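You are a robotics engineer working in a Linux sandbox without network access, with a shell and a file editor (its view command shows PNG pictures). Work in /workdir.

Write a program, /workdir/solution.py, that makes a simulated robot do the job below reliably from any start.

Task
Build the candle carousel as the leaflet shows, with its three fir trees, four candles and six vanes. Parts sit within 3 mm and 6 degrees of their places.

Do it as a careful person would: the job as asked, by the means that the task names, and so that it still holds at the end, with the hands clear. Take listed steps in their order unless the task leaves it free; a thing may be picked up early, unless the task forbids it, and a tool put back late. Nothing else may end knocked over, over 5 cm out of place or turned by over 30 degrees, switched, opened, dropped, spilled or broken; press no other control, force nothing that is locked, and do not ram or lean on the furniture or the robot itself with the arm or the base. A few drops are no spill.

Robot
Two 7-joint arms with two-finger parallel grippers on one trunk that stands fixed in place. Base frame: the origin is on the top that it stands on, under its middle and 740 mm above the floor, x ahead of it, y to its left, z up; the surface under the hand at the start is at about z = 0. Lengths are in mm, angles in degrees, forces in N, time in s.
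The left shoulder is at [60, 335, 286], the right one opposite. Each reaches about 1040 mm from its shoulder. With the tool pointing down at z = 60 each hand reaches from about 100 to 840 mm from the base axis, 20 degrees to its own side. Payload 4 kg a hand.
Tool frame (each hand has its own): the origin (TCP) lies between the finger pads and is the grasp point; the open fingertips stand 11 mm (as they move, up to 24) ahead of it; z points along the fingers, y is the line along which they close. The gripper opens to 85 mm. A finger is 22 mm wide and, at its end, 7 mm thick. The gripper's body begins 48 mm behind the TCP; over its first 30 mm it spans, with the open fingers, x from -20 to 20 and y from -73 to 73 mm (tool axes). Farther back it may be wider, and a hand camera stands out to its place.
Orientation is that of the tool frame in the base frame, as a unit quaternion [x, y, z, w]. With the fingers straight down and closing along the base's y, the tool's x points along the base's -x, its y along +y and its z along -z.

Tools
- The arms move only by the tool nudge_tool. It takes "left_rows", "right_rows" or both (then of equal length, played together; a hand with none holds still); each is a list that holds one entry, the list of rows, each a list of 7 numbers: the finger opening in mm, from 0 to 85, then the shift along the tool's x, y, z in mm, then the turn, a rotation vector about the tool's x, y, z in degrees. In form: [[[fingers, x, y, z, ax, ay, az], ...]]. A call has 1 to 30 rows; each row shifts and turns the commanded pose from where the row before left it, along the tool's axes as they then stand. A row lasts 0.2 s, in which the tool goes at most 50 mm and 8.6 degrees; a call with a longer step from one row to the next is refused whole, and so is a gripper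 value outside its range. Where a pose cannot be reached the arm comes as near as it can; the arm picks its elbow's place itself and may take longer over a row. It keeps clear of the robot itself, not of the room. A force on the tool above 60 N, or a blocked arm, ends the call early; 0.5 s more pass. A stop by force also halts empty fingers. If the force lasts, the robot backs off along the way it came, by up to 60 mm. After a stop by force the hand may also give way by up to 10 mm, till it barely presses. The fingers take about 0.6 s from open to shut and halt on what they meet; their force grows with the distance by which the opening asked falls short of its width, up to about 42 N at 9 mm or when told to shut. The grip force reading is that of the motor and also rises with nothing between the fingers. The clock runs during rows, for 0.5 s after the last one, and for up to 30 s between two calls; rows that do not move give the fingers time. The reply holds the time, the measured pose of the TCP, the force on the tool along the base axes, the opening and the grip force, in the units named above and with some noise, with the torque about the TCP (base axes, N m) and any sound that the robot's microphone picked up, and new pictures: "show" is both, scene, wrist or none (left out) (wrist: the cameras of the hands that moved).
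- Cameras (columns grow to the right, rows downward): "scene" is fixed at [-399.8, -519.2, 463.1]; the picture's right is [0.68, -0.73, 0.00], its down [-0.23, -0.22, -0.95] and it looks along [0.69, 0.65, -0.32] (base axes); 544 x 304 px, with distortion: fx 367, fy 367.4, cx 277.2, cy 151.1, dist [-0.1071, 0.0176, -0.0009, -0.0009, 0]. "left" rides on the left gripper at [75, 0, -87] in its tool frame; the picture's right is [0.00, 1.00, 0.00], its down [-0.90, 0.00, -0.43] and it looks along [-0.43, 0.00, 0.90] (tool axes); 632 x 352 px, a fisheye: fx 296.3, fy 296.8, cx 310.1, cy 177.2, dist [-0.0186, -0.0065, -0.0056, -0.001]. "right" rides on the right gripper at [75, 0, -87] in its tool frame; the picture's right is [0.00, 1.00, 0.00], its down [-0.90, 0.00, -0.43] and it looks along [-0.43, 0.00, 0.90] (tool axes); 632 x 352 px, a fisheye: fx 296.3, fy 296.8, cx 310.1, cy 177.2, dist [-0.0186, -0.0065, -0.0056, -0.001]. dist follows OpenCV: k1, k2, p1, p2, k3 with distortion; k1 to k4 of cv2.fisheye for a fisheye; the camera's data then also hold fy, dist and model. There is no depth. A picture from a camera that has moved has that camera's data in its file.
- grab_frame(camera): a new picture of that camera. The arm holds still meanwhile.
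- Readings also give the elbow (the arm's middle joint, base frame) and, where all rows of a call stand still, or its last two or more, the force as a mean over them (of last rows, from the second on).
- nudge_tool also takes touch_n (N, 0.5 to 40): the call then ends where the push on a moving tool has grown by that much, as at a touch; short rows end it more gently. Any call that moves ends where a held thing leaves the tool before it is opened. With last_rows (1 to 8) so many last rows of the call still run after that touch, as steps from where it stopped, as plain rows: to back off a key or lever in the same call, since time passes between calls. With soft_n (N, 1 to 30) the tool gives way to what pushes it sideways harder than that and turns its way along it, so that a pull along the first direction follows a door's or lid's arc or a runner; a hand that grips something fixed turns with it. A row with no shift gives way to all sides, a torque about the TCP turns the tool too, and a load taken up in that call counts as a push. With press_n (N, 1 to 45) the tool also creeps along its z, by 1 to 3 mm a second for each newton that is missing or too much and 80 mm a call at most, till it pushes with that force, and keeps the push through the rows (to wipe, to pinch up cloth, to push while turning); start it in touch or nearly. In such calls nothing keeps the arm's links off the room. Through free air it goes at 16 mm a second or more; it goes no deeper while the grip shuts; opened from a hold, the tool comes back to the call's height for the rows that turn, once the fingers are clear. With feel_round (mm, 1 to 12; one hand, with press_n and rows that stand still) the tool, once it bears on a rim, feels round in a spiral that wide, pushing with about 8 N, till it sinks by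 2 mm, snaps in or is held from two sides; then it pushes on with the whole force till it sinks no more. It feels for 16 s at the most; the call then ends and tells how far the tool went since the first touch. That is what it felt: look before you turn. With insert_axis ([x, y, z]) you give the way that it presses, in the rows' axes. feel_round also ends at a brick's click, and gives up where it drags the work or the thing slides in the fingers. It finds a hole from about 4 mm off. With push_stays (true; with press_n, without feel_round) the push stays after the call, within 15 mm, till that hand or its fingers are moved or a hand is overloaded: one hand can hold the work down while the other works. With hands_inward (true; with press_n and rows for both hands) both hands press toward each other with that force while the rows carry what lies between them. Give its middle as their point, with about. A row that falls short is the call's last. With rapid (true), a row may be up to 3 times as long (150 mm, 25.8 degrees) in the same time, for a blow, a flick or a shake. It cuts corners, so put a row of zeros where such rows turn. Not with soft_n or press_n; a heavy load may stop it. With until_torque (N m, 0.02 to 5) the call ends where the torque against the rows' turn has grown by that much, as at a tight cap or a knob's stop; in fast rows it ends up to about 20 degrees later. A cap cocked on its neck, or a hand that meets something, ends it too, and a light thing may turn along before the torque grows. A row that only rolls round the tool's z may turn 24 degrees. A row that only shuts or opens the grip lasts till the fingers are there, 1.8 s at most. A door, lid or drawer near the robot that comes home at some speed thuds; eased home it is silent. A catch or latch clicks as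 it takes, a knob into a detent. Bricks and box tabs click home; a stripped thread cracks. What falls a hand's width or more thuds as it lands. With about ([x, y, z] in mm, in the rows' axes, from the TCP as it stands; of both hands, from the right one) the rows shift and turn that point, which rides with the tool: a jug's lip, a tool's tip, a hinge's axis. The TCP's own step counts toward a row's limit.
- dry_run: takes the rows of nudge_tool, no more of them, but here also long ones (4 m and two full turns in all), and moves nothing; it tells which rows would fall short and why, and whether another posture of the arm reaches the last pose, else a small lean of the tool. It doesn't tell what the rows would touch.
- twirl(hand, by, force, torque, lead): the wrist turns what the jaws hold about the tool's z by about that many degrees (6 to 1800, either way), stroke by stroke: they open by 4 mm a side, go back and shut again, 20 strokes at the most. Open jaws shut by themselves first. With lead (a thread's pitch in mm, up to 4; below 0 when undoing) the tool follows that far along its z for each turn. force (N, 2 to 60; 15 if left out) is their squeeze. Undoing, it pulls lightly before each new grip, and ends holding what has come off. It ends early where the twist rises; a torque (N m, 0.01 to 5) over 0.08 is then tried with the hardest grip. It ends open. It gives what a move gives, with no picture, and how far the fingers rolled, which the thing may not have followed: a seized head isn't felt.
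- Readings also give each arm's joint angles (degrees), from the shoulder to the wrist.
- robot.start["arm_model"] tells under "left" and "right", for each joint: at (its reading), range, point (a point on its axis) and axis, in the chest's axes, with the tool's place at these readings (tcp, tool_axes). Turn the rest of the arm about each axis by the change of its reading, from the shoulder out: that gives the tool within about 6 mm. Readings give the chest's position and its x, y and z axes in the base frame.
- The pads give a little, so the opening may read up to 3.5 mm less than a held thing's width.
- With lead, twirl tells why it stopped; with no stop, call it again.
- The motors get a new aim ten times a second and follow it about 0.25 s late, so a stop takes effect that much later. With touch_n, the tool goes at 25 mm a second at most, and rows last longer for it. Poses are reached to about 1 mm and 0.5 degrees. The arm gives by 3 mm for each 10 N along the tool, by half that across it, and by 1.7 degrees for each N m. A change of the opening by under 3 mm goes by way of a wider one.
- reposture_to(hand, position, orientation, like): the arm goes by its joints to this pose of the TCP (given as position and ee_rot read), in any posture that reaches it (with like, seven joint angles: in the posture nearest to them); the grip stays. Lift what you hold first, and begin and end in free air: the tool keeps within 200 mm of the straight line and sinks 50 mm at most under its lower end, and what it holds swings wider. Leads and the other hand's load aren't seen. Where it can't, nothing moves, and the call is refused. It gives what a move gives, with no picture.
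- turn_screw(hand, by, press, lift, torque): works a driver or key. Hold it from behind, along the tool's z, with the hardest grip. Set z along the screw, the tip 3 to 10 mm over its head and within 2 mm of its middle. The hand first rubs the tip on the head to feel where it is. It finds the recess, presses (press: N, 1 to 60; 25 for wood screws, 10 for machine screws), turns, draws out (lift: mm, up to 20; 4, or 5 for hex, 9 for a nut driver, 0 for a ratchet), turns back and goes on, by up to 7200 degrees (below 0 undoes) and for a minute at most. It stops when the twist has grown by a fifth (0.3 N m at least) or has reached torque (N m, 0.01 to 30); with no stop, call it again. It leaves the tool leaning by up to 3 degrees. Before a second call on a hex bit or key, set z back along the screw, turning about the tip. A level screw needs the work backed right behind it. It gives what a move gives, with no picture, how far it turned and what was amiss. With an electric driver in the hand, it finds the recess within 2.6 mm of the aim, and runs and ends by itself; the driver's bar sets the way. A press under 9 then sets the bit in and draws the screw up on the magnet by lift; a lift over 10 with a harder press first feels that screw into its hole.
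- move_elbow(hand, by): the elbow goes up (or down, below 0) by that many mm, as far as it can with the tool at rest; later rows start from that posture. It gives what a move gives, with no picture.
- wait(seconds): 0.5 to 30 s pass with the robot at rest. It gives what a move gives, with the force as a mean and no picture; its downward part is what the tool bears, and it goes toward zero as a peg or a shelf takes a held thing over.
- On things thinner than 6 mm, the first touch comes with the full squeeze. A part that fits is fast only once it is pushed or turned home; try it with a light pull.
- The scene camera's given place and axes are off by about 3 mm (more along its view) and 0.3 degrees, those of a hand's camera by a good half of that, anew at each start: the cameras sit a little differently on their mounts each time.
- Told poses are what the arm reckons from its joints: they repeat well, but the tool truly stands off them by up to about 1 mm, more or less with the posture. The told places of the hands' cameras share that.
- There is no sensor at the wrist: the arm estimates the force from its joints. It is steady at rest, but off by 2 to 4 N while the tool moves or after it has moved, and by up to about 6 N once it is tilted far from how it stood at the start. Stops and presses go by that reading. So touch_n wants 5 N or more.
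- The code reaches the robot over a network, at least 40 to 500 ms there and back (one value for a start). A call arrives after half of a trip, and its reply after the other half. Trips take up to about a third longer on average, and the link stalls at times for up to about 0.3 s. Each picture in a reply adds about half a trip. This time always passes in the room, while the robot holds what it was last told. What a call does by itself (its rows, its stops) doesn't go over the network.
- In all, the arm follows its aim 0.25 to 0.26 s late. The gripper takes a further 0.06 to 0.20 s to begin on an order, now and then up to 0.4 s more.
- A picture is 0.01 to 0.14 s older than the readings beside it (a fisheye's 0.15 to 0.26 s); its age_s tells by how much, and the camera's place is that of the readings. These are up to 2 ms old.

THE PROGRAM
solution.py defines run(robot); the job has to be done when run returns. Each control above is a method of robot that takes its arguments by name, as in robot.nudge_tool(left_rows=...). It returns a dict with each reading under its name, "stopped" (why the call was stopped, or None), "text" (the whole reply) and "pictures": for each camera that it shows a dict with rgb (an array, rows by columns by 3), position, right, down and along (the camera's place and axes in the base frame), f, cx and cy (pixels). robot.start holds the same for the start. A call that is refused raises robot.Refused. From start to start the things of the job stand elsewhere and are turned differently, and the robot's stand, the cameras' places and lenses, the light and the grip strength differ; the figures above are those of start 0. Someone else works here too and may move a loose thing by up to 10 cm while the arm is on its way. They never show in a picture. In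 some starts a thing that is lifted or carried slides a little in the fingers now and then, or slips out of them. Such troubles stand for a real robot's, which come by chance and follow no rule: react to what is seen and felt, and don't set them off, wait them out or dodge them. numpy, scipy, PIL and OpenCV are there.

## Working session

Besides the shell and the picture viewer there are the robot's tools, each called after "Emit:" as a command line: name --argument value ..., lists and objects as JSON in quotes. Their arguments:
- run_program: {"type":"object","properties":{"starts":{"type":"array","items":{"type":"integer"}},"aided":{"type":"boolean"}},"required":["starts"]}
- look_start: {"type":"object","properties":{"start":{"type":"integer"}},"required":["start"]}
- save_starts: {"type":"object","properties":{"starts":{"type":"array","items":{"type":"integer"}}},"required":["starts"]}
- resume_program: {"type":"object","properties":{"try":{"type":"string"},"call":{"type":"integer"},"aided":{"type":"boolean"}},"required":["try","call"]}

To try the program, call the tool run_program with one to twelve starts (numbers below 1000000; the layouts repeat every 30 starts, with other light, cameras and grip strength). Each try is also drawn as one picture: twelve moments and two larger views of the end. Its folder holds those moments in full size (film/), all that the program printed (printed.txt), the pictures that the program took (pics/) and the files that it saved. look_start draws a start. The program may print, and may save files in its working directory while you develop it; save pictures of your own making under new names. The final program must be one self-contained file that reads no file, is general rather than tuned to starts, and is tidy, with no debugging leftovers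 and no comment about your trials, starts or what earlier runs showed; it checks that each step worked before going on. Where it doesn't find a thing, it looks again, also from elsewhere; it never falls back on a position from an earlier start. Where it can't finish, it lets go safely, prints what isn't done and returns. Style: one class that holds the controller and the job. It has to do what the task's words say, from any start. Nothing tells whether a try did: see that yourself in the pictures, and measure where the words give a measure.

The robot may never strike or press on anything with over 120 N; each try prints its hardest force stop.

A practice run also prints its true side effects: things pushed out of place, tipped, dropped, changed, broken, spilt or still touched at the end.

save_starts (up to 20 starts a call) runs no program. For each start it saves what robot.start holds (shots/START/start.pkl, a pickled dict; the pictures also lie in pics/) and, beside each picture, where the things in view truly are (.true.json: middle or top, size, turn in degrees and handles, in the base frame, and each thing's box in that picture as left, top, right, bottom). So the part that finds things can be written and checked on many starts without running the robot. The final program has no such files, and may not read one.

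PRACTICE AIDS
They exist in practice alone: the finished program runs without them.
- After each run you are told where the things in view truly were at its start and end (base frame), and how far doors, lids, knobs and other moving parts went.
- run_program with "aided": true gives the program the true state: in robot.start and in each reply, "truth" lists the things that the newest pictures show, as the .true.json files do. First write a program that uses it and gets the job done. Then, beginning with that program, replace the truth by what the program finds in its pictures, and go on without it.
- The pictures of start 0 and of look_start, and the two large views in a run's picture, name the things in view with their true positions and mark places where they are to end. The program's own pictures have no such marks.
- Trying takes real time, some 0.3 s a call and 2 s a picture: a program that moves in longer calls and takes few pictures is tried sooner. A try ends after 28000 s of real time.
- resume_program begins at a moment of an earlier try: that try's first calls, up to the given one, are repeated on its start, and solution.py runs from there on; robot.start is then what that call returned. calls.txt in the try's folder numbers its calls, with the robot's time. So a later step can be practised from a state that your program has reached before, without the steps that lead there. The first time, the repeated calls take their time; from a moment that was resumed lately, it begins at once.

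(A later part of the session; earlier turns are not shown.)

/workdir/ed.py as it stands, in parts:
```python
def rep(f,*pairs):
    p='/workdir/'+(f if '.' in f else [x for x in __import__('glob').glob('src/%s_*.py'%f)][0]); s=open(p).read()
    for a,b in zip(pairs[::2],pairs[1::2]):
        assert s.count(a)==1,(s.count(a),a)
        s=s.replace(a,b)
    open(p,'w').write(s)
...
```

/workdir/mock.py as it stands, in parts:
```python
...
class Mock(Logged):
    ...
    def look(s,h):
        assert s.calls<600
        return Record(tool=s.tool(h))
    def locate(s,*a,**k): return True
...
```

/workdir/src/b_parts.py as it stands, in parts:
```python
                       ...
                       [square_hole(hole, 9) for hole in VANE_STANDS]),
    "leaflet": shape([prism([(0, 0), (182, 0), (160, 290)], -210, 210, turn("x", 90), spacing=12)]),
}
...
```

```bash
cd /workdir && cat src/g_arm.py src/h_steps.py; cat shim.py build.sh ed.py
```

```text
# ---------------------------------------------------------------- the arms

SIDES = {"left": 1, "right": -1}
OTHER_HAND = {"left": "right", "right": "left"}
UPPER_ARM, FOREARM, HAND_LENGTH = 420.8, 314.4, 309.5
JOINT_MIDDLES = np.array([0, 0, 0, 77, 0, 0, 0])
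JOINT_LEVERS = np.array([10, 10, 8, 9, 6, 6, 3.5])
PARKED = np.array([0, -15, 0, 70, 0, 62, 0])
JOINT_SPANS = np.array([170, 122, 170, 67, 170, 114, 170])


def shoulder(hand):
    return np.array([60, 330 * SIDES[hand], 286])


def posture(hand, tool, swing):
    """The joint angles that reach the pose with the third joint at this angle, or None."""
    side = SIDES[hand]
    wrist = tool[:3, 3] - HAND_LENGTH * tool[:3, 2] - shoulder(hand)
    cosine = (wrist @ wrist - UPPER_ARM ** 2 - FOREARM ** 2) / (2 * UPPER_ARM * FOREARM)
    if abs(cosine) > 1:
        return None
    bend = np.degrees(np.arccos(cosine))
    ahead, aside, along = carry(shift(z=UPPER_ARM) @ turn("z", side * swing) @ turn("y", bend), UP * FOREARM)
    if length(wrist[:2]) < abs(aside) + 40:
        return None
    out = np.sqrt(wrist[0] ** 2 + wrist[1] ** 2 - aside ** 2)
    bearing, lean = heading(wrist) - heading((out, aside)), heading((wrist[2], out)) - heading((along, ahead))
    forearm = turn("z", bearing) @ turn("y", lean) @ turn("z", side * swing) @ turn("y", bend)
    rest = forearm[:3, :3].T @ tool[:3, :3]
    joints = np.array([-side * bearing, lean, swing, bend, side * heading(rest[:, 2]), between(rest[2], UP),
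                       side * heading((rest[2, 0], -rest[2, 1]))])
    return joints if joint_room(joints) > 0 and joints[5] > 12 else None


def joint_room(joints):
    return (JOINT_SPANS - np.abs(joints - JOINT_MIDDLES)).min()


def links(hand, joints):
    """The elbow's place and the tool's pose at these joint angles."""
    side = SIDES[hand]
    elbow = shift(*shoulder(hand)) @ turn("z", -side * joints[0]) @ turn("y", joints[1]) @ shift(z=UPPER_ARM)
    wrist = elbow @ turn("z", side * joints[2]) @ turn("y", joints[3]) @ shift(z=FOREARM)
    return elbow[:3, 3], (wrist @ turn("z", side * joints[4]) @ turn("y", joints[5])
                          @ turn("z", side * joints[6] + 180) @ shift(z=HAND_LENGTH))


def arm_balls(hand, joints):
    """Balls that cover the arm from above the shoulder to the wrist."""
    elbow, tool = links(hand, joints)
    upper, fore = np.linspace(shoulder(hand), elbow, 11)[5:], np.linspace(elbow, carry(tool, -HAND_LENGTH * UP), 8)
    return np.vstack([as_balls(upper, 60), as_balls(fore[1:], 58), as_balls([elbow], 76)])


@lru_cache(None)
def hand_balls(gap):
    """Balls that cover the gripper, its camera and the last link, in the tool frame."""
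    tip, (inner, outer, crank) = finger(gap)
    half = gap / 2
    pad = [(x, half + 4, tip - 4, 4) for x in (-7, 0, 7)]
    pad += [(x, half + 6, tip - back, 6) for x in (-5, 5) for back in (11, 19, 27, 35)]
    levers = [(x, y, z, 8) for y, z in np.linspace(inner, (13, -77), 5)[:3] for x in (-12, 0, 12)]
    levers += [(x, y, z, 9) for y, z in [(inner + outer) / 2, *np.linspace(outer, crank, 3)] for x in (-5, 5)]
    side = np.array(pad + levers + [(0, 20, -68, 20), (56, 24, -154, 28)])
    middle = [(0, 0, -68, 20), (0, 0, -105, 38), (-42, 0, -92, 18), (-42, 0, -112, 18), (82, 0, -99, 22),
              (55, 0, -120, 12), *((0, 0, -back, 45) for back in range(150, 271, 30))]
    return np.vstack([side, side * (1, -1, 1, 1), middle])


def swept(balls, way, step=15):
    """The balls at places along a straight way, closer together at its beginning."""
    shares = np.linspace(0, 1, int(length(way) / step) + 2) ** 1.5
    return np.vstack([balls + (*way * share, 0) for share in shares])


def gap_between(first, second):
    return (cdist(first[:, :3], second[:, :3]) - first[:, 3:] - second[:, 3]).min()


# ---------------------------------------------------------------- grips and steps
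# A grip's pose is that of the tool in the part's frame. With some grips the part can be put in its place;
# the others only serve to pick it up and to pass it on.

TILTS = (0, 20, -20, 36, -36, 50, -50)
SIDEWAYS, FROM_BELOW = (90, -90), (180, 150, -150)


def grip(pose, width, cost, places, play=18, skew=np.eye(4)):
    """The skew is by how much the hand comes in askew; the part turns to suit the pads as they shut."""
    return Record(pose=pose, width=width, opening=min(width + play, 85), cost=cost, places=places, skew=skew)


def across(height, width, depth, tilts=TILTS, best=0, corner=0):
    """Grips that meet a round part's axis at this height, so far ahead of the TCP and toward the pads' lower corner.

    With a tilt below 0 the camera is on the low side.
    """
    return [grip(shift(z=height) @ DOWNWARD @ turn("y", tilt) @ shift(corner * np.sign(tilt), 0, -depth), width,
                 abs(tilt - best) / 12, abs(tilt) < 60) for tilt in tilts]


def by_edge(pose, width):
    """Grips on a flat piece whose edge points along the pose's x."""
    return [grip(pose @ turn("y", -90) @ turn("z", side), width, 1, False, 22) for side in (90, -90)]


def by_flats(pose, width, costs, places=False, play=14, skew=0):
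    """Grips down the pose's z on its two y faces, with the pads' lower corner. Each side for the camera has a cost."""
    return [grip(pose @ turn("z", side) @ DOWNWARD @ turn("y", tilt) @ shift(7 * np.sign(tilt), 0, -20), width,
                 cost + abs(tilt) / 12, places, play, pose @ turn("x", skew) @ inverse(pose))
            for side, cost in zip((180, 0), costs) for tilt in TILTS]


def vane_grips():
    grips = by_flats(shift(12, 0, 21.5), 12, (0, 2), places=True)
    for roll, skew in product((0, 90, 180, 270), (0, 25, -25)):
        bar = shift(21, 0, 21.5) @ turn("x", roll)
        grips += by_flats(bar, 12, (3, 3), roll == 0, 11, skew) if skew else by_flats(bar, 12, (0.5, 0.8)) * (roll != 0)
    for roll in (90, 270):
        grips += by_flats(shift(z=2) @ turn("x", roll) @ turn("z", 90), 8, (3, 3))
    for angle in (0, 45, -45, 90, -90):
        grips += by_edge(BLADE @ shift(84) @ turn("z", angle) @ shift(16), 3)
    return grips


def step(kind, parent, seats, depth, hover, lift, grips):
    """The seats are in the parent's frame, and so deep below their mouths. The part is aimed from hover above that."""
    grips = [grip for grip in grips if all(clearance(carry_balls(grip.pose, hand_balls(grip.opening)), solid) > 0.5
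                                           for solid in kind.model.solids)]
    return Record(kind=kind, parent=parent, seats=seats, depth=depth, hover=hover, lift=lift, grips=grips,
                  spins=[0] if kind.symmetry == 360 else range(0, 360, 30))


def aiming_way(step, grip):
    """The way from the seat, in the part's axes, to where the camera sees the mouth past the held part."""
    camera = Record(eye=carry(grip.pose, MOUNT[:3, 3]))
    for aside in range(0, 50, 8):
        way = UP * (step.depth + step.hover) - aside * unit(camera.eye * (1, 1, 0))
        if not hidden(camera, spokes(8) * min(step.hover / 4, 11) + UP * step.depth - way, step.kind.model, np.eye(4), 1).any():
            break
    return way


STEPS = [
    step(TURNTABLE, BASE, [shift(z=32.5)], 191.5, 90, 110,
         across(28, 28, 14, (-36, -44, 40, 0), -36) + by_edge(shift(60, 0, 6), 12)),
    step(TREE, TURNTABLE, [hole @ shift(z=-8) for hole in TURNTABLE_HOLES], 8, 50, 90,
         across(38, 26, 16) + across(8, 19, 18, SIDEWAYS + (120, -120))),
    step(SOCKET, BASE, [hole @ shift(z=-12) for hole in BASE_HOLES], 12, 50, 70,
         across(25, 30, 16, corner=3) + across(8, 19, 19, SIDEWAYS + FROM_BELOW)),
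    step(CANDLE, SOCKET, [shift(z=8.5)], 21.5, 50, 80,
         across(56, 14, 14) + across(16, 14, 19, SIDEWAYS)),
    step(COLUMN, BASE, [shift(z=66.5)], 157.5, 60, 80,
         across(104, 32, 18) + across(55, 22, 14, (50, -50) + SIDEWAYS)),
    step(HUB, BASE, [shift(z=176.5)], 47.5, 90, 90,
         across(35, 22, 14) + by_edge(shift(40, 0, 11), 22)),
    step(VANE, HUB, [hole @ shift(z=-15.5) for hole in HUB_HOLES], 15.5, 25, 70, vane_grips()),
]




# ======== development shim
import pickle, time, builtins, traceback
np.set_printoptions(suppress=True, linewidth=200, precision=1)
_log = open('log.txt', 'w')
def log(*a): builtins.print(*a, file=_log, flush=True)
def print(*a): log('!!', *a)
def P(T): return '%s %s' % (T[:3, 3], Rotation.from_matrix(T[:3, :3]).as_euler('ZYX', degrees=True))
class Logged(Carousel):
    calls = 0; depth = 0
    def __init__(s, robot):
        s.shots = open('views.pkl', 'wb'); s.t0 = time.time(); super().__init__(robot); log('offsets', s.offsets)
    def command(s, hand, goal, control, **a):
        s.calls += 1
        try: return super().command(hand, goal, control, **a)
        except s.robot.Refused as x: log('!! refused', x, s.joints(hand), np.array(a.get('like', 0)), s.joints(OTHER_HAND[hand])); raise
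        finally:
            r = s.reading
            if 'show' not in a: log('  c%d %.0fs' % (s.calls, r['clock']), hand[0], 'rep' if 'like' in a else 'gl', {k: v for k, v in a.items() if k.endswith('_n')} or '', goal[:3, 3], 'err', (s.tool(hand) - goal)[:3, 3], 'F', np.array(r[hand + '_force']), 'gap', s.gap(hand), (r['stopped'] or '')[:14] + (r['stopped'] or '')[30:62], ('dq %.0f' % abs(s.joints(hand) - a['like']).max()) if 'like' in a else '')
    def look(s, hand):
        v = super().look(hand); v.call = s.calls
        d = {k: x for k, x in vars(v).items() if k not in ('image', 'colours', 'warmth', 'usable')}
        d.update(hand=hand, png=cv2.imencode('.png', np.dstack([v.image.astype(np.uint8), v.usable]))[1], things=[(t.kind.name, t.pose, t.seat is not None) for t in s.things], truth=s.reading.get('truth'), walls=(s.back, s.side), gap=s.gap(hand), held={h: x and (x.thing.kind.name, x.pose) for h, x in s.held.items()})
        pickle.dump(d, s.shots); s.shots.flush(); log('  c%d look' % s.calls, hand[0]); return v
    def locate(s, t, views, *a, **k):
        p = t.pose
        try: return super().locate(t, views, *a, **k)
        finally: log(' locate', t.kind.name, 'merit %.2f' % t.merit, P(t.pose), 'd', (t.pose - p)[:3, 3], twist(p, t.pose))
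    def measure_grip(s, h, *a, **k):
        H = s.held[h]; p = inverse(H.pose)
        try: return super().measure_grip(h, *a, **k)
        finally: q = inverse(H.pose); log(' grip', H.thing.kind.name, 'merit %.2f' % H.thing.merit, 'at', q[:3, 3], 'd', (q - p)[:3, 3], p[:3, :3] @ twist(p, q))
    def survey(s):
        super().survey(); log('walls', s.back, s.side)
        for t in s.things: log(' found', t.kind.name, '%.2f' % t.merit, P(t.pose))
    def choose_pick(s, step, t):
        t0 = time.process_time(); r = super().choose_pick(step, t)
        if not r: return log('!! nopick', t.kind.name, P(t.pose))
        g, st = r; log('PICK', t.kind.name, t.pose[:3, 3], st.hand, 'grip', [x is g for x in step.grips].index(True), P(st.tool), 'cost %.1f' % st.cost, 'cpu %.1f' % (time.process_time() - t0)); return r
    def put_in(s, step, st): log('PUT', step.kind.name, st.hand, P(st.tool), 'cost %.1f' % st.cost); return super().put_in(step, st)
    def route(s, h, g):
        r = super().route(h, g)
        if r is None:
            B = np.vstack([s.body(h, q) for q in np.linspace(s.joints(h), g.joints, 30)]); c = s.clearances(B); o = s.body(OTHER_HAND[h], s.joints(OTHER_HAND[h]))
            log(' noroute', h, s.joints(h), g.joints, [(i, round(c[i])) for i in np.flatnonzero(c < 20).tolist()], 'arm %.0f goal %.0f' % (gap_between(B, o), gap_between(s.body(h, g.joints), o)))
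        return r
    def set_down(s, *a, **k): log('SETDOWN'); return super().set_down(*a, **k)
    def meeting(s, *a):
        t0 = time.process_time(); r = super().meeting(*a); log('MEET', a[0], r and [P(x.tool) for x in r], 'cpu %.1f' % (time.process_time() - t0)); return r
    def lower_into(s, h, *a):
        c = s.calls; n = s.held[h].thing.kind.name; r = super().lower_into(h, *a); log(' LOWERED', n, 'height', r and round(r, 1), 'calls', s.calls - c, 'off', (s.tool(h) - a[0])[:3, 3] @ np.array([np.cross(a[0][:3, 1], UP), a[0][:3, 1]]).T); return r
def run(robot):
    c = Logged(robot)
    try: c.build()
    except BaseException: log('!!', traceback.format_exc()); raise
    finally: log('END %.0f s sim, %.0f s real, %d calls' % (c.reading['clock'], time.time() - c.t0, c.calls))
#!/bin/sh
cd /workdir; cat src/[a-z]_*.py > solution.py
[ "$1" = final ] || cat shim.py >> solution.py
def rep(f,*pairs):
    p='/workdir/'+(f if '.' in f else [x for x in __import__('glob').glob('src/%s_*.py'%f)][0]); s=open(p).read()
    for a,b in zip(pairs[::2],pairs[1::2]):
        assert s.count(a)==1,(s.count(a),a)
        s=s.replace(a,b)
    open(p,'w').write(s)
def method(f,name,new):
    import re
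    p='/workdir/'+(f if '.' in f else __import__('glob').glob('src/%s_*.py'%f)[0]); s=open(p).read()
    m=re.search(r'^( *)def %s\(.*?(?=\n+(?: {0,%s}\S|\Z))'%(name,len(re.search(r'^( *)def %s\('%name,s,re.M).group(1))),s,re.M|re.S)
    s=s[:m.start()]+new.strip('\n')+s[m.end():]; open(p,'w').write(s)
```

```bash
cd /workdir && sed -n 1,420p src/i_job.py
```

```text
# ---------------------------------------------------------------- the job


class Setback(Exception):
    """Something did not go as planned."""


class Carousel:
    """Controls the robot, keeps track of the things on the table and builds the carousel."""

    def __init__(self, robot):
        self.robot = robot
        self.reading = robot.start
        self.aim = {hand: self.tool(hand) for hand in SIDES}
        self.opening = dict.fromkeys(SIDES, 85)
        self.held = dict.fromkeys(SIDES)
        self.way_out = dict.fromkeys(SIDES)
        self.offsets = {hand: mount_offset(robot.start["pictures"][hand]) for hand in SIDES}
        self.things = []
        self.attempt = None
        self.set_walls(690, max(self.aim["left"][1, 3], shoulder("left")[1]) + 200)

    # ------------------------------------------------------------ readings and plain moves

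    def tool(self, hand):
        return frame(Rotation.from_quat(self.reading[f"{hand}_ee_rot"]).as_matrix(), self.reading[f"{hand}_position"])

    def joints(self, hand):
        return np.array(self.reading[f"{hand}_joint angles"], float)

    def gap(self, hand):
        return self.reading[f"{hand}_finger_gap"]

    def command(self, hand, goal, control, **arguments):
        """Calls one of the robot's controls and checks what came of it. Tells whether it ended at a touch."""
        self.reading = control(**arguments)
        stopped, tool = self.reading["stopped"] or "", self.tool(hand)
        touched = "as much as was asked" in stopped
        fell_short = not touched and (stopped or apart(tool, goal) > 8)
        if touched:
            way = unit(goal[:3, 3] - self.aim[hand][:3, 3])
            goal = shift(*way * (way @ (tool - goal)[:3, 3])) @ goal
        if apart(tool, goal) > 1.6:
            goal = frame(goal[:3, :3], tool[:3, 3])
        self.aim[hand] = tool if fell_short else goal
        for holder, held in self.held.items():
            if held and (self.gap(holder) < 0.4 * held.width or holder == hand and "left the tool" in stopped):
                self.held[holder] = None
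                raise Setback(f"the {held.thing.kind.name} left the {holder} hand")
            if held:
                held.thing.pose = self.tool(holder) @ inverse(held.pose)
        if fell_short:
            raise Setback(f"the {hand} hand did not get to its goal: {stopped}")
        return touched

    def follow(self, hand, poses, **options):
        """Takes the tool through the poses, one a row. Tells whether that ended at a touch."""
        for first in range(0, len(poses), 30):
            part = [self.aim[hand], *poses[first:first + 30]]
            rows = [[self.opening[hand], *carry(inverse(a), b[:3, 3]), *twist(a, b)] for a, b in zip(part, part[1:])]
            options[f"{hand}_rows"] = [np.array(rows, float).tolist()]
            if self.command(hand, part[-1], self.robot.nudge_tool, **options):
                return True
        return False

    def glide(self, hand, goal, stride=30, **options):
        """Moves the tool in a straight line, so many mm a row."""
        start = self.aim[hand]
        way, rotation = goal[:3, 3] - start[:3, 3], twist(start, goal)
        shares = np.linspace(0, 1, int(max(length(way) / stride, length(rotation) / 5)) + 2)[1:]
        return self.follow(hand, [frame(start[:3, :3] @ Rotation.from_rotvec(share * rotation, degrees=True).as_matrix(),
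                                        start[:3, 3] + share * way) for share in shares], **options)

    def fingers(self, hand, opening):
        if opening != self.opening[hand]:
            self.opening[hand] = opening
            self.follow(hand, [self.aim[hand]] * 2)

    def look(self, hand):
        self.follow(hand, [self.aim[hand]], show="wrist")
        other = OTHER_HAND[hand]
        balls = np.vstack([arm_balls(hand, self.joints(hand)), arm_balls(other, self.joints(other)),
                           carry_balls(self.tool(other), hand_balls(round(self.gap(other))))])
        return make_view(self.reading["pictures"][hand], self.tool(hand)[:3, 3], self.gap(hand), self.offsets[hand], balls)

    # ------------------------------------------------------------ keeping clear

    def set_walls(self, back, side):
        self.back, self.side = back, side
        self.fixtures = surroundings(back, side) + ROBOT_FEET

    def others(self, *things):
        return [thing for thing in self.things if all(thing is not other for other in things)]

    def clearances(self, balls, skip=None):
        """How far the balls are from each fixture and from each thing that is not in a hand."""
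        gaps = [clearance(balls, solid) for solid in self.fixtures]
        for thing in self.others(skip, *(held.thing for held in self.held.values() if held)):
            model = thing.kind.model
            near = balls[length(balls[:, :3] - carry(thing.pose, model.middle)) < model.radius + balls[:, 3] + 60]
            near = carry_balls(inverse(thing.pose), near)
            gaps.append(min(clearance(near, solid) for solid in model.solids) if len(near) else 60)
        return np.array(gaps)

    def body(self, hand, joints):
        """Balls that cover the arm, the hand and its load at these joint angles."""
        tool, held = links(hand, joints)[1], self.held[hand]
        load = [carry_balls(tool @ inverse(held.pose), held.thing.kind.model.balls)] if held else []
        return np.vstack([arm_balls(hand, joints), carry_balls(tool, hand_balls(round(self.gap(hand)))), *load])

    def stance(self, hand, tool, gaps, way=np.zeros(3), rise=0, skip=None, margin=1.5):
        """How the arm can be at this pose with these finger gaps, and go out along the way with the last; or None."""
        outside = shift(*way) @ tool
        for swing in (0, 30, -30):
            inner = posture(hand, tool, swing)
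            outer = None if inner is None else posture(hand, outside, swing)
            if outer is None or np.abs(outer - inner).max() > 60:
                continue
            fingers = [carry_balls(tool, hand_balls(round(gap))) for gap in gaps]
            balls = np.vstack([*fingers[:-1], swept(fingers[-1], UP * rise), swept(fingers[-1] + (0, 0, rise, 0), way - UP * rise),
                               arm_balls(hand, inner), arm_balls(hand, outer)])
            room = np.append(self.clearances(balls, skip), gap_between(balls, arm_balls(OTHER_HAND[hand], PARKED)) - 15)
            if room.min() > margin:
                strain = np.exp(-min(joint_room(inner), joint_room(outer)) / 10) + abs(swing) / 30
                strain += max(-SIDES[hand] * tool[1, 3], 0) / 150
                return Record(hand=hand, tool=tool, joints=inner, way=way, balls=balls,
                              outside=Record(tool=outside, joints=outer), cost=strain + 3 * np.exp(-room / 6).sum())
        return None

    def effort(self, stance, thing=None):
        """The stance's cost, with that of getting there and of having failed on the thing in the like of it."""
        failed = [other for other in (thing.failures if thing else []) if length(twist(other.tool, stance.tool)) < 40]
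        return stance.cost + np.abs(stance.outside.joints - self.joints(stance.hand)).max() / 200 + 2 * len(failed)

    @staticmethod
    def exits(hand, stop):
        """The stop itself, and stops above it, behind it and nearer to the shoulder."""
        inward = unit((shoulder(hand) - stop.tool[:3, 3]) * (1, 1, 0))
        swing = np.clip(stop.joints[2], -30, 30)
        tools = [shift(*UP * rise + aside) @ stop.tool for rise in (0, 50, 110, 190, 290)
                 for aside in (np.zeros(3), -70 * stop.tool[:3, 2], 100 * inward, 220 * inward)][1:]
        stops = [Record(tool=tool, joints=posture(hand, tool, swing)) for tool in tools]
        return [stop] + [stop for stop in stops if stop.joints is not None]

    def route(self, hand, goal):
        """The stops of the shortest way by the joints that keeps clear of everything; or None."""
        other = self.body(OTHER_HAND[hand], self.joints(OTHER_HAND[hand]))

        @lru_cache(None)
        def room(first, second):
            count = int(np.abs(np.subtract(second, first) * JOINT_LEVERS).max() / 12) + 2
            balls = np.vstack([self.body(hand, joints) for joints in np.linspace(first, second, count)])
            return np.append(self.clearances(balls), gap_between(balls, other) / 2)

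        start = Record(tool=self.aim[hand], joints=self.joints(hand))
        at_start, at_goal = (room(tuple(stop.joints), tuple(stop.joints)) for stop in (start, goal))
        if at_goal[-1] < 3:
            return None
        at_ends = np.minimum(np.minimum(at_start, at_goal), 35)
        needed = np.minimum(at_ends - 2, 0.6 * at_ends)
        routes = [[start, up, down, goal] for up, down in product(self.exits(hand, start), self.exits(hand, goal))]
        routes.sort(key=lambda stops: sum(apart(a.tool, b.tool) + 60 * (a is not b) for a, b in zip(stops, stops[1:])))
        for stops in routes:
            legs = [(a, b) for a, b in zip(stops, stops[1:]) if a is not b]
            if all((room(tuple(a.joints), tuple(b.joints)) > needed).all()
                   for a, b in sorted(legs, key=lambda leg: apart(leg[0].tool, leg[1].tool))):
                return [b for _, b in legs]
        return None

    def swing(self, hand, stop):
        """Goes to the stop with all joints turning evenly; in halves, or row by row, where that is not offered."""
        joints = self.joints(hand)
        path = np.linspace(joints, stop.joints, int(np.abs(stop.joints - joints) @ JOINT_LEVERS / 25) + 3)
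        tools = [links(hand, joints)[1] for joints in path]
        places = np.array(tools)[:, :3, 3]
        if (length(places - np.linspace(places[0], places[-1], len(places))).max() < 150
                and places[:, 2].min() > places[[0, -1], 2].min() - 35):
            with suppress(self.robot.Refused):
                self.command(hand, stop.tool, partial(self.robot.reposture_to, hand=hand), like=stop.joints.tolist(),
                             position=stop.tool[:3, 3].tolist(),
                             orientation=Rotation.from_matrix(stop.tool[:3, :3]).as_quat().tolist())
                return
        if np.abs(stop.joints - joints).max() < 40:
            self.follow(hand, tools[1:-1] + [stop.tool])
        else:
            self.swing(hand, Record(tool=tools[len(path) // 2], joints=path[len(path) // 2]))
            self.swing(hand, stop)

    def travel(self, hand, goal, detours=True):
        stops = self.route(hand, goal)
        for parked in (OTHER_HAND[hand], hand):
            if stops is None and detours:
                self.park(parked)
                stops = self.route(hand, goal)
        if stops is None:
            raise Setback(f"there is no free way for the {hand} hand")
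        for stop in stops:
            self.swing(hand, stop)

    def park(self, hand):
        tool = links(hand, PARKED)[1]
        if apart(self.aim[hand], tool) > 5:
            self.travel(hand, Record(tool=tool, joints=PARKED), detours=False)

    def approach(self, stance):
        """Goes to the outer end of the stance's way, with the other arm well out of it."""
        other = OTHER_HAND[stance.hand]
        if gap_between(stance.balls, self.body(other, self.joints(other))) < 60:
            self.park(other)
        self.travel(stance.hand, stance.outside)

    def withdraw(self, hand):
        way, self.way_out[hand] = self.way_out[hand], None
        if way is not None:
            self.glide(hand, shift(*way) @ self.aim[hand], 20)

    # ------------------------------------------------------------ finding things

    def overlook(self, x, y, facings=(90, 0, -90, 180), height=420):
        """A view straight down from about this place, with the camera on the first of these sides that will do."""
        place = shift(np.clip(x, 180, self.back - 230), min(y, self.side - 190), height)
        for hand, facing in product(sorted(SIDES, key=lambda hand: -y * SIDES[hand]), facings):
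            stance = self.stance(hand, place @ turn("z", facing) @ DOWNWARD @ turn("y", 25), [85], margin=25)
            if stance and not self.held[hand]:
                self.park(OTHER_HAND[hand])
                self.travel(hand, stance)
                self.fingers(hand, 85)
                return [self.look(hand)]
        return []

    def survey(self):
        """Lifts the hands, goes along the table to find the walls, and then finds the things."""
        for hand in SIDES:
            self.glide(hand, shift(z=max(400 - self.aim[hand][2, 3], 0)) @ self.aim[hand])
        views, side, first = [], None, shoulder("left")[1]
        for y in np.arange(first, first + 800, 170):
            self.set_walls(self.back, max(self.side, y + 200))
            views += self.overlook(370, y)
            side = find_wall(views, 1, (first + 100, y + 420), (100, 690))
            if side:
                break
        self.set_walls(self.back, side or self.side)
        if self.side - y > 280:
            views += self.overlook(370, self.side)
        for y in np.arange(first - 170, self.side - WORKPLACE - 90, -170):
            views += self.overlook(370, y)
        self.set_walls(find_wall(views, 0, (600, 900), (self.side - WORKPLACE, self.side)) or self.back, self.side)
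        self.things = find_leaflets(views, self.back, self.side)
        places = grid((-40, self.back - 12), (self.side - WORKPLACE, self.side - 12), (0, 0), 3)
        for kind in KINDS:
            self.things += search(views, kind, kind.usual, places, self.things, kind.count)

    def all_of(self, kind):
        return [thing for thing in self.things if thing.kind is kind]

    def move(self, thing, pose):
        """Notes a thing's new pose; what sits on it goes along."""
        for other in self.things:
            if other.seat and other.seat.parent is thing:
                self.move(other, pose @ inverse(thing.pose) @ other.pose)
        thing.pose = pose

    def locate(self, thing, views):
        """Finds a thing again, at or near its noted place. Tells whether it has all but kept that place."""
        kind, others, noted = thing.kind, self.others(thing), thing.pose
        if thing.seat:
            pose, thing.merit = settle(views, kind, noted, solids_of(others), (2, 2, 1, 0, 0, 5), 8)
        else:
            pose, support = settle(views, kind, noted, solids_of(others), LEVEL, 12)
            thing.merit = support * likeness(views, [unexplained(view, others) for view in views], kind, pose)
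            if thing.merit < 0.35:
                x, y = carry(noted, kind.model.middle)[:2]
                for found in search(views, kind, [noted], grid((x - 130, x + 130), (y - 130, y + 130), (0, 0), 3), others, 1):
                    if found.merit > thing.merit + 0.05:
                        pose, thing.merit = found.pose, found.merit
        if thing.merit < 0.2:
            raise Setback(f"the {kind.name} is not where it was")
        self.move(thing, pose)
        return apart(pose, noted) < 10 and length(twist(pose, noted)) < 8

    def measure_grip(self, hand, view):
        """Finds out how the held part sits in the fingers. That it has slid is believed only on good evidence."""
        held = self.held[hand]
        refit = partial(fit, [view], held.thing.kind.model, view.tool @ inverse(held.pose), axes=view.tool[:3, :3])
        pose, support = refit((3, 0.7, 3, 1, 5, 1), reaches=(14, 10, 6, 4, 2, 2))
        kept, kept_support = refit((0.7, 0.5, 0.7, 0.5, 1, 1), reaches=(3, 2, 2))
        if kept_support > support - 0.08:
            pose, support = kept, kept_support
        held.thing.pose, held.thing.merit, held.pose = pose, support, inverse(pose) @ view.tool

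    # ------------------------------------------------------------ choosing grips

    def free_seats(self, step):
        taken = [thing.seat for thing in self.all_of(step.kind) if thing.seat]
        return [Record(parent=parent, pose=pose) for parent in self.all_of(step.parent) for pose in step.seats
                if not any(seat.parent is parent and seat.pose is pose for seat in taken)]

    def placings(self, step, hand, grip):
        """The stances in which the hand can put the part into a free seat with this grip."""
        if not grip.places:
            return []
        stances, way = [], aiming_way(step, grip)
        for seat, angle in product(self.free_seats(step), step.spins):
            pose = spin(seat.parent.pose @ seat.pose, angle)
            stance = self.stance(hand, pose @ grip.pose, (grip.width, grip.width + 10), pose[:3, :3] @ way, step.depth,
                                 margin=0.5)
            if stance:
                stances.append(Record(seat=seat, angle=angle, **vars(stance)))
        return stances

    def outlook(self, step, hand, grip):
        """A cost for what remains to be done once the hand has the part in this grip."""
        return min([stance.cost for stance in self.placings(step, hand, grip)], default=12 if grip.places else 18)

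    def pickings(self, step, thing, hand, grip):
        """The stances in which the hand can take the resting part with this grip, a little higher where need be."""
        stances = []
        for angle in step.spins:
            tool = spin(thing.pose, angle) @ grip.skew @ grip.pose
            if tool[2, 2] > -0.35:
                continue
            tips = np.vstack([carry_balls(tool, hand_balls(gap)) for gap in (grip.width, grip.opening)])
            rise = max(carry(thing.pose, thing.kind.model.cloud)[:, 2].min(), 0) + 2 - (tips[:, 2] - tips[:, 3]).min()
            if rise < 6:
                tries = (self.stance(hand, shift(z=max(rise, 0) + more) @ tool, (grip.width, grip.opening),
                                     UP * step.lift, skip=thing) for more in (0, 2))
                stances += islice(filter(None, tries), 1)
        return stances

    def choose_pick(self, step, thing):
        best, least = None, np.inf
        for grip, hand in product(sorted(step.grips, key=lambda grip: grip.cost), SIDES):
            stances = self.pickings(step, thing, hand, grip) if grip.cost < least else []
            to_come = self.outlook(step, hand, grip) if stances else np.inf
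            for stance in stances:
                lean = between(stance.tool[:3, 2], -UP) / 40
                cost = grip.cost + lean + self.effort(stance, thing) + to_come
                if cost < least:
                    best, least = (grip, stance), cost
        return best

    # ------------------------------------------------------------ handling parts

    def take(self, hand, thing, grip, tool, way):
        """Comes in against the way, shuts the fingers and checks that they have the part."""
        self.glide(hand, shift(*way) @ tool)
        self.way_out[hand] = way
        if self.glide(hand, tool, 5, touch_n=9) and apart(self.tool(hand), tool) > 3:
            raise Setback(f"the {hand} hand met something on its way to the {thing.kind.name}")
        self.fingers(hand, 0)
        if not 0.5 * grip.width < self.gap(hand) < grip.width + 3:
            self.fingers(hand, grip.opening)
            raise Setback(f"the {hand} hand did not get hold of the {thing.kind.name}")
        self.held[hand] = Record(thing=thing, pose=inverse(thing.pose @ grip.skew) @ tool, width=self.gap(hand), places=grip.places)

    def let_go(self, hand, play=10):
        held, self.held[hand] = self.held[hand], None
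        self.fingers(hand, min(held.width + play, 85))

    def pick(self, step, things):
        for _ in range(4):
            for thing in things:
                choice = self.choose_pick(step, thing)
                if choice:
                    break
            else:
                raise Setback(f"no hand can get at the {step.kind.name}")
            grip, stance = choice
            hand = stance.hand
            self.attempt = thing, stance
            self.approach(stance)
            self.fingers(hand, grip.opening)
            if self.locate(thing, [self.look(hand)]) < 10:
                nearest = min(self.pickings(step, thing, hand, grip), default=None,
                              key=lambda other: length(twist(other.tool, stance.tool)))
                if nearest and length(twist(nearest.tool, stance.tool)) < 12:
                    self.take(hand, thing, grip, nearest.tool, nearest.way)
                    self.withdraw(hand)
                    return
        raise Setback(f"no grip on the {thing.kind.name} was settled on")

    def meeting(self, giver, grip, pose):
        """Stances for both hands, leaning apart and low over free table, in which the taker gets this grip."""
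        held, taker = self.held[giver], OTHER_HAND[giver]
        poses = {giver: held.pose, taker: pose}
        left, right = poses["left"], poses["right"]
        sideways = unit(right[:3, 2] - left[:3, 2])
        ahead = unit(np.cross(left[:3, 2] + right[:3, 2] - 0.1 * left[:3, 0] * (left[:3, 2] @ right[:3, 2] < -0.99), sideways))
        level = inverse(frame(np.array([ahead, sideways, np.cross(ahead, sideways)]).T, held.thing.kind.model.middle))
        places = []
        for spot in grid((200, 480), (-300, 420), (0, 0), 70):
            crowding = np.exp(-np.maximum(self.clearances(as_balls([spot], 60))[1:], -20) / 25).sum()
            places += [(crowding + height / 80, shift(*spot + UP * height)) for height in (90, 150, 230, 340)]
        turns = [((abs(yaw) + 2 * abs(lean) + min(2 * abs(roll), 120)) / 90, turn("z", yaw) @ turn("x", lean) @ turn("y", roll))
                 for yaw, lean, roll in product((0, 35, -35), (0, 30, -30), (0, 40, -40, 90, -90, 180))]
        best, least = None, np.inf
        for (first, place), (second, rotation) in sorted(product(places, turns), key=lambda pair: pair[0][0] + pair[1][0]):
            if first + second + 0.3 > least:
                break
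            part = place @ rotation @ level
            if any(posture(hand, part @ poses[hand], 0) is None for hand in SIDES):
                continue
            giving = self.stance(giver, part @ held.pose, [held.width + 16], -60 * (part @ held.pose)[:3, 2], margin=15)
            taking = giving and self.stance(taker, part @ pose, [grip.opening], -60 * (part @ pose)[:3, 2], margin=15)
            if not taking:
                continue
            cost = first + second + self.effort(giving) + self.effort(taking)
            if (cost < least and gap_between(giving.balls, taking.balls) > 1
                    and gap_between(arm_balls(giver, giving.joints), arm_balls(taker, taking.joints)) > 30
                    and self.clearances(carry_balls(part, held.thing.kind.model.balls)).min() > 20):
                best, least = (giving, taking), cost
        return best

    def hand_over(self, step, giver):
        """Passes the part to the other hand, in the grip that brings it nearest to its seat."""
        held, taker = self.held[giver], OTHER_HAND[giver]
        in_the_way = np.vstack([carry_balls(held.pose, hand_balls(round(held.width + play))) for play in (0, 16)])
        options = []
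        for grip in step.grips:
            if not np.allclose(grip.skew, np.eye(4)):
```

```bash
cd /workdir && sed -n '421,$p' src/i_job.py
```

```text
                continue
            fingers = np.vstack([hand_balls(grip.width), swept(hand_balls(grip.opening), -60 * UP)])
            poses = [turn("z", angle) @ grip.pose for angle in step.spins]
            gaps = [gap_between(in_the_way, carry_balls(pose, fingers)) for pose in poses]
            to_come = self.outlook(step, taker, grip) if max(gaps) > 3 else np.inf
            options += [(to_come + grip.cost + 20 / gap, grip, pose) for gap, pose in zip(gaps, poses) if gap > 3]
        for _, grip, pose in sorted(options, key=lambda option: option[0])[:8]:
            stances = self.meeting(giver, grip, pose)
            if stances:
                break
        else:
            raise Setback(f"the {held.thing.kind.name} cannot be passed to the {taker} hand")
        giving, taking = stances
        self.travel(giver, giving)
        self.travel(taker, taking.outside, detours=False)
        self.fingers(taker, grip.opening)
        self.measure_grip(giver, self.look(giver))
        seen, _ = fit([self.look(taker)], held.thing.kind.model, held.thing.pose, (2, 2, 2, 1, 1, 1), reaches=(10, 6, 4, 2))
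        self.take(taker, held.thing, grip, seen @ pose, taking.way)
        self.held[taker].pose, self.way_out[taker], self.way_out[giver] = pose, None, giving.way
        self.let_go(giver, 16)
        self.withdraw(giver)

    def set_down(self, step, hand):
        """Stands the held part on a free spot from which a hand can put it in; tells whether there is one."""
        held = self.held[hand]
        kind, middle = held.thing.kind, self.all_of(BASE)[0].pose[:3, 3]
        spots = [spot for spot in grid((180, 500), (-300, 500), (0, 0), 30)
                 if self.clearances(as_balls([spot], kind.model.radius))[1:].min() > 25]
        takers = [(other, grip) for grip in step.grips[:3] for other in SIDES if self.placings(step, other, grip)]
        for spot in sorted(spots, key=lambda spot: length(spot - middle * (1, 0.5, 0))):
            standing = new_thing(kind, shift(*spot), 1)
            stances = [self.stance(hand, spin(standing.pose, angle) @ held.pose, (held.width, held.width + 16),
                                   UP * step.lift) for angle in step.spins]
            if any(stances) and any(self.pickings(step, standing, other, grip) for other, grip in takers):
                stance = min(filter(None, stances), key=self.effort)
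                pose = stance.tool @ inverse(held.pose)
                self.approach(stance)
                self.measure_grip(hand, self.look(hand))
                self.way_out[hand] = stance.way
                self.glide(hand, shift(z=12) @ pose @ held.pose)
                self.glide(hand, shift(z=-4) @ pose @ held.pose, 2, touch_n=6)
                self.let_go(hand, 16)
                held.thing.pose = pose
                self.withdraw(hand)
                return True
        return False

    def lower_into(self, hand, goal, depth):
        """Lowers the held part by touch, trying around the aim while it lands on the rim."""
        along, aside = np.cross(goal[:3, 1], UP), goal[:3, 1]
        offsets = sorted(product(np.arange(-2.1, 2.2, 0.7), repeat=2), key=lambda offset: np.hypot(offset[0], 1.5 * offset[1]))
        for x, y in offsets[:25]:
            aim = shift(*x * along + y * aside) @ goal
            self.glide(hand, shift(z=depth + 4) @ aim, 15)
            if not self.glide(hand, shift(z=depth - 7) @ aim, 1.5, touch_n=7):
                self.glide(hand, shift(z=-5) @ aim, 5 if depth > 30 else 2.5, touch_n=9)
            height = self.tool(hand)[2, 3] - goal[2, 3]
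            if height < depth - 4:
                return height
            self.glide(hand, shift(z=4) @ self.aim[hand])
        raise Setback("the part does not go in")

    def put_in(self, step, stance):
        hand, seat = stance.hand, stance.seat
        held, parent = self.held[hand], seat.parent
        self.attempt = held.thing, stance
        self.approach(stance)
        view = self.look(hand)
        self.measure_grip(hand, view)
        if not self.locate(parent, [view]):
            return
        mouth = piece(parent.kind.model, carry(seat.pose, UP * step.depth), np.clip(step.depth, 16, 60))
        seen, _ = fit([view], mouth, parent.pose, (1, 1, 0.2, 0, 0, 0), solids_of(self.others(parent)), reaches=(3, 2, 2))
        pose = spin(seen @ seat.pose, stance.angle)
        self.way_out[hand] = UP * (step.depth + 30)
        self.lower_into(hand, pose @ held.pose, step.depth)
        self.let_go(hand)
        held.thing.pose, held.thing.seat = pose, seat
        self.glide(hand, shift(z=30) @ self.aim[hand], 15)
        self.locate(held.thing, [self.look(hand)])
        self.withdraw(hand)

    def advance(self, step):
        """Takes the next action toward filling one of the step's seats."""
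        hand = next((hand for hand in SIDES if self.held[hand]), None)
        if hand is None:
            base = self.all_of(BASE)[0]
            loose = [thing for thing in self.all_of(step.kind) if not thing.seat]
            if not loose:
                raise Setback(f"a {step.kind.name} is missing")
            self.pick(step, sorted(loose, key=lambda thing: (len(thing.failures), apart(thing.pose, base.pose))))
            return
        self.measure_grip(hand, self.look(hand))
        stances = self.placings(step, hand, self.held[hand])
        if stances:
            self.put_in(step, min(stances, key=lambda stance: self.effort(stance, self.held[hand].thing)))
        elif not (self.held[hand].places and step.kind is not VANE and self.set_down(step, hand)):
            self.hand_over(step, hand)

    def build(self):
        self.survey()
        setbacks = 0
        for step in STEPS:
            while self.free_seats(step) and setbacks < 3:
                try:
                    self.advance(step)
                except (Setback, self.robot.Refused) as setback:
                    print(setback)
                    setbacks += 1
                    if self.attempt:
                        self.attempt[0].failures.append(self.attempt[1])
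                    for hand in SIDES:
                        self.withdraw(hand)
        for hand in SIDES:
            self.park(hand)


def run(robot):
    Carousel(robot).build()
```

```bash
cd /workdir && python3 - <<'E'
from ed import *
rep('b','(160, 290)]','(148, 265)]')
rep('i','if self.locate(thing, [self.look(hand)]) < 10:','if self.locate(thing, [self.look(hand)]):','setbacks < 3','setbacks < 6')
E
./build.sh; cat mock.py | head -80; time python3 mock.py 0 2>&1 | tail -5; grep -E '^!!|^END' /tmp/mock0/log.txt
```

```text
import sys,os,glob
src=open('/workdir/solution.py').read(); os.makedirs('/tmp/mock%s'%sys.argv[1],exist_ok=True); os.chdir('/tmp/mock%s'%sys.argv[1]); exec(src)
class Fake:
    class Refused(Exception): pass
    def __init__(s,n): s.start=pickle.load(open(f'/workdir/shots/{n}/start.pkl','rb')); s.r=dict(s.start); s.T={h:frame(Rotation.from_quat(s.r[h+'_ee_rot']).as_matrix(),s.r[h+'_position']) for h in SIDES}
    def put(s,h,T,q):
        s.T[h]=T; s.r=dict(s.r); s.r[h+'_position']=T[:3,3]; s.r[h+'_ee_rot']=Rotation.from_matrix(T[:3,:3]).as_quat()
        if q is not None: s.r[h+'_joint angles']=q
        return s.r
    def reposture_to(s,hand,position,orientation,like):
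        s.r['clock']+=1+abs(np.subtract(like,s.r[hand+'_joint angles'])).max()/20
        return s.put(hand,frame(Rotation.from_quat(orientation).as_matrix(),position),like)
    def nudge_tool(s,**a):
        h='left' if 'left_rows' in a else 'right';T=s.T[h]
        for r in a[h+'_rows'][0]: T=T@frame(Rotation.from_rotvec(r[4:],degrees=True).as_matrix(),r[1:4]); s.r['clock']+=.2
        s.r['clock']+=.7; s.r[h+'_finger_gap']=r[0] or s.width[h]
        return s.put(h,T,posture(h,T,s.r[h+'_joint angles'][2]) if s.r[h+'_joint angles'][1]>-40 else None)
class Mock(Logged):
    pass
    def look(s,h):
        assert s.calls<600
        return Record(tool=s.tool(h))
    def locate(s,*a,**k): return True
    def measure_grip(s,*a,**k): pass
    def take(s,h,t,g,*a): s.robot.width[h]=g.width; return super().take(h,t,g,*a)
    def lower_into(s,h,goal,*a): s.glide(h,goal,4)
n=sys.argv[1]; F=pickle.load(open(glob.glob(f'/workdir/runs/007_start{n}/found.pkl')[0],'rb'))
base=F[0][1]; W={0:743,10:545,12:542,16:845,18:1046,21:695,24:548,26:1142,29:695,5:944,8:542,9:692}[int(n)]; B=696 if n in('21','29') else 750
def find_wall(v,axis,across,along): return B if axis==0 else (W if W<across[1] else None)
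def find_leaflets(v,b,s): return [new_thing(LEAFLET,shift(b-202,s-y),1) for y in(598,1473)]
def search(v,k,*a):
    L=[new_thing(k,p,1) for m,p in F if m==k.name and p[1,3]>W-1085]
    return L+[new_thing(k,shift(180+50*KINDS.index(k)%150 if 0 else (330 if k is SOCKET else 400),W-1030)@k.usual[0],1) for _ in range(k.count-len(L))]
def fit(v,m,pose,*a,**k): return pose,1
r=Fake(n); r.width={}; c=Mock(r)
try: c.build()
except Exception: log('!!',traceback.format_exc())
log('END %.0f s sim, %.0f s real, %d calls' % (c.reading['clock'], time.time() - c.t0, c.calls))
END 968 s sim, 70 s real, 384 calls
real	1m10.571s
user	1m37.497s
sys	0m0.108s
```

Emit:
run_program --starts '[0,5,9,16]' --aided true

```text
start 0: the program ran to its end; ended at 1268 s after 601 calls; force stops 0; side effects: none; picture: runs/009_start0/film.png
truly, at the start (base frame, mm): carousel base middle [380.0, 181.0, 112.0], turned -90.0 degrees; carousel turntable middle [457.0, -91.0, 17.0], turned -87.0 degrees; wooden fir tree middle [569.0, -281.0, 35.0], turned -174.0 degrees; wooden fir tree middle [414.0, -299.0, 35.0], turned 0.0 degrees; wooden fir tree middle [343.0, -102.0, 35.0], turned -3.0 degrees; brass candle socket middle [282.0, -174.0, 15.0], turned 47.0 degrees; small red candle middle [130.0, 27.0, 47.0], turned -56.0 degrees; brass candle socket middle [370.0, -194.0, 15.0], turned -7.0 degrees; small red candle middle [158.0, -14.0, 47.0], turned -56.0 degrees; brass candle socket middle [296.0, 5.0, 15.0], turned 145.0 degrees; small red candle middle [186.0, -55.0, 47.0], turned -56.0 degrees; brass candle socket middle [620.0, -164.0, 15.0], turned -147.0 degrees; small red candle middle [214.0, -97.0, 47.0], turned -56.0 degrees; turned column middle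 [465.0, 515.0, 55.0], turned 34.0 degrees; fan hub middle [493.0, 371.0, 21.0], turned -98.0 degrees; fan vane middle [196.0, 352.0, 11.0], turned -94.0 degrees
truly, at the end (base frame, mm): carousel base middle [380.0, 180.0, 112.0], turned -90.0 degrees; carousel turntable middle [380.0, 181.0, 49.0], turned -91.0 degrees; wooden fir tree middle [379.0, 138.0, 71.0], turned 8.0 degrees; wooden fir tree middle [343.0, 203.0, 71.0], turned 61.0 degrees; wooden fir tree middle [418.0, 202.0, 71.0], turned -33.0 degrees; brass candle socket middle [446.0, 245.0, 31.0], turned 170.0 degrees; small red candle middle [445.0, 115.0, 63.0], turned -56.0 degrees; brass candle socket middle [316.0, 246.0, 31.0], turned 142.0 degrees; small red candle middle [446.0, 245.0, 63.0], turned 34.0 degrees; brass candle socket middle [445.0, 115.0, 31.0], turned 176.0 degrees; small red candle middle [315.0, 115.0, 63.0], turned -26.0 degrees; brass candle socket middle [315.0, 115.0, 31.0], turned 61.0 degrees; small red candle middle [316.0, 246.0, 63.0], turned 94.0 degrees; turned column middle [380.0, 181.0, 121.0], turned -20.0 degrees; fan hub middle [380.0, 180.0, 197.0], turned -153.0 degrees; fan vane middle [449.0, 215.0, 198.0], turned 27.0 degrees

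start 5: the program ran to its end; ended at 1133 s after 512 calls; force stops 0; side effects: none; picture: runs/009_start5/film.png
truly, at the start (base frame, mm): carousel base middle [394.0, 353.0, 112.0], turned -96.0 degrees; carousel turntable middle [631.0, 17.0, 17.0], turned -154.0 degrees; wooden fir tree middle [347.0, 135.0, 35.0], turned -42.0 degrees; wooden fir tree middle [448.0, 2.0, 35.0], turned -97.0 degrees; wooden fir tree middle [119.0, 43.0, 35.0], turned 88.0 degrees; brass candle socket middle [288.0, -32.0, 15.0], turned 63.0 degrees; small red candle middle [212.0, 256.0, 47.0], turned -116.0 degrees; brass candle socket middle [325.0, 69.0, 15.0], turned -153.0 degrees; small red candle middle [190.0, 211.0, 47.0], turned -116.0 degrees; brass candle socket middle [276.0, 185.0, 15.0], turned -7.0 degrees; small red candle middle [168.0, 166.0, 47.0], turned -116.0 degrees; brass candle socket middle [478.0, -90.0, 15.0], turned 72.0 degrees; small red candle middle [147.0, 121.0, 47.0], turned -116.0 degrees; turned column middle [158.0, 746.0, 55.0], turned 73.0 degrees; fan hub middle [504.0, 560.0, 21.0], turned -90.0 degrees; fan vane middle [189.0, 404.0, 11.0], turned 49.0 degrees
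truly, at the end (base frame, mm): carousel base middle [394.0, 353.0, 112.0], turned -96.0 degrees; carousel turntable middle [394.0, 353.0, 49.0], turned -96.0 degrees; wooden fir tree middle [390.0, 310.0, 71.0], turned -51.0 degrees; wooden fir tree middle [434.0, 371.0, 71.0], turned 77.0 degrees; wooden fir tree middle [359.0, 378.0, 71.0], turned -129.0 degrees; brass candle socket middle [336.0, 425.0, 31.0], turned 135.0 degrees; small red candle middle [452.0, 281.0, 63.0], turned -152.0 degrees; brass candle socket middle [466.0, 410.0, 31.0], turned -14.0 degrees; small red candle middle [466.0, 409.0, 63.0], turned -25.0 degrees; brass candle socket middle [452.0, 281.0, 31.0], turned -14.0 degrees; small red candle middle [323.0, 295.0, 63.0], turned -89.0 degrees; brass candle socket middle [323.0, 295.0, 31.0], turned -178.0 degrees; small red candle middle [336.0, 425.0, 63.0], turned 58.0 degrees; turned column middle [394.0, 353.0, 121.0], turned -33.0 degrees; fan hub middle [394.0, 353.0, 197.0], turned -96.0 degrees; fan vane middle [323.0, 321.0, 198.0], turned -156.0 degrees

start 9: the program ran to its end; ended at 1103 s after 502 calls; force stops 0; side effects: none; picture: runs/009_start9/film.png
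truly, at the start (base frame, mm): carousel base middle [279.0, 105.0, 112.0], turned 88.0 degrees; carousel turntable middle [469.0, -130.0, 17.0], turned -90.0 degrees; wooden fir tree middle [457.0, 81.0, 35.0], turned 176.0 degrees; wooden fir tree middle [356.0, -372.0, 35.0], turned 4.0 degrees; wooden fir tree middle [237.0, -95.0, 35.0], turned -2.0 degrees; brass candle socket middle [441.0, 211.0, 15.0], turned 90.0 degrees; small red candle middle [311.0, -57.0, 47.0], turned -97.0 degrees; brass candle socket middle [368.0, -112.0, 15.0], turned 85.0 degrees; small red candle middle [305.0, -107.0, 47.0], turned -97.0 degrees; brass candle socket middle [410.0, -306.0, 15.0], turned -35.0 degrees; small red candle middle [299.0, -157.0, 47.0], turned -97.0 degrees; brass candle socket middle [606.0, -192.0, 15.0], turned -90.0 degrees; small red candle middle [294.0, -207.0, 47.0], turned -97.0 degrees; turned column middle [596.0, 447.0, 55.0], turned 28.0 degrees; fan hub middle [474.0, 379.0, 21.0], turned -9.0 degrees; fan vane middle [230.0, 450.0, 11.0], turned 180.0 degrees
truly, at the end (base frame, mm): carousel base middle [279.0, 105.0, 112.0], turned 88.0 degrees; carousel turntable middle [279.0, 105.0, 49.0], turned 117.0 degrees; wooden fir tree middle [255.0, 69.0, 71.0], turned 143.0 degrees; wooden fir tree middle [259.0, 143.0, 71.0], turned 32.0 degrees; wooden fir tree middle [322.0, 102.0, 71.0], turned -154.0 degrees; brass candle socket middle [346.0, 168.0, 31.0], turned 88.0 degrees; small red candle middle [342.0, 39.0, 63.0], turned -98.0 degrees; brass candle socket middle [342.0, 38.0, 31.0], turned 54.0 degrees; small red candle middle [212.0, 41.0, 63.0], turned -8.0 degrees; brass candle socket middle [212.0, 42.0, 31.0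], turned -167.0 degrees; small red candle middle [346.0, 168.0, 63.0], turned -68.0 degrees; brass candle socket middle [215.0, 172.0, 31.0], turned -62.0 degrees; small red candle middle [215.0, 173.0, 63.0], turned -8.0 degrees; turned column middle [278.0, 105.0, 121.0], turned -31.0 degrees; fan hub middle [278.0, 105.0, 197.0], turned -97.0 degrees; fan vane middle [340.0, 59.0, 198.0], turned -37.0 degrees

start 16: the program ran to its end; ended at 1120 s after 547 calls; force stops 0; side effects: none; picture: runs/009_start16/film.png
truly, at the start (base frame, mm): carousel base middle [250.0, 251.0, 112.0], turned 86.0 degrees; carousel turntable middle [434.0, 31.0, 17.0], turned -112.0 degrees; wooden fir tree middle [501.0, -212.0, 35.0], turned -116.0 degrees; wooden fir tree middle [586.0, -34.0, 35.0], turned -17.0 degrees; wooden fir tree middle [614.0, -120.0, 35.0], turned -48.0 degrees; brass candle socket middle [423.0, 214.0, 15.0], turned 179.0 degrees; small red candle middle [292.0, 30.0, 47.0], turned -82.0 degrees; brass candle socket middle [90.0, 164.0, 15.0], turned -110.0 degrees; small red candle middle [298.0, -20.0, 47.0], turned -82.0 degrees; brass candle socket middle [126.0, -49.0, 15.0], turned -107.0 degrees; small red candle middle [305.0, -69.0, 47.0], turned -82.0 degrees; brass candle socket middle [417.0, -82.0, 15.0], turned -82.0 degrees; small red candle middle [312.0, -119.0, 47.0], turned -82.0 degrees; turned column middle [480.0, 608.0, 55.0], turned -103.0 degrees; fan hub middle [558.0, 600.0, 21.0], turned -5.0 degrees; fan vane middle [596.0, 508.0, 11.0], turned -20.0 degrees
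truly, at the end (base frame, mm): carousel base middle [250.0, 251.0, 112.0], turned 86.0 degrees; carousel turntable middle [250.0, 252.0, 49.0], turned -123.0 degrees; wooden fir tree middle [231.0, 290.0, 71.0], turned -150.0 degrees; wooden fir tree middle [293.0, 249.0, 71.0], turned 98.0 degrees; wooden fir tree middle [226.0, 216.0, 71.0], turned -83.0 degrees; brass candle socket middle [310.0, 181.0, 31.0], turned -88.0 degrees; small red candle middle [310.0, 181.0, 63.0], turned -56.0 degrees; brass candle socket middle [320.0, 312.0, 31.0], turned -30.0 degrees; small red candle middle [320.0, 312.0, 63.0], turned 4.0 degrees; brass candle socket middle [179.0, 191.0, 31.0], turned 157.0 degrees; small red candle middle [179.0, 191.0, 63.0], turned 3.0 degrees; brass candle socket middle [190.0, 321.0, 31.0], turned -55.0 degrees; small red candle middle [191.0, 321.0, 63.0], turned -86.0 degrees; turned column middle [249.0, 252.0, 121.0], turned -115.0 degrees; fan hub middle [249.0, 252.0, 197.0], turned -97.0 degrees; fan vane middle [178.0, 222.0, 198.0], turned -157.0 degrees
```

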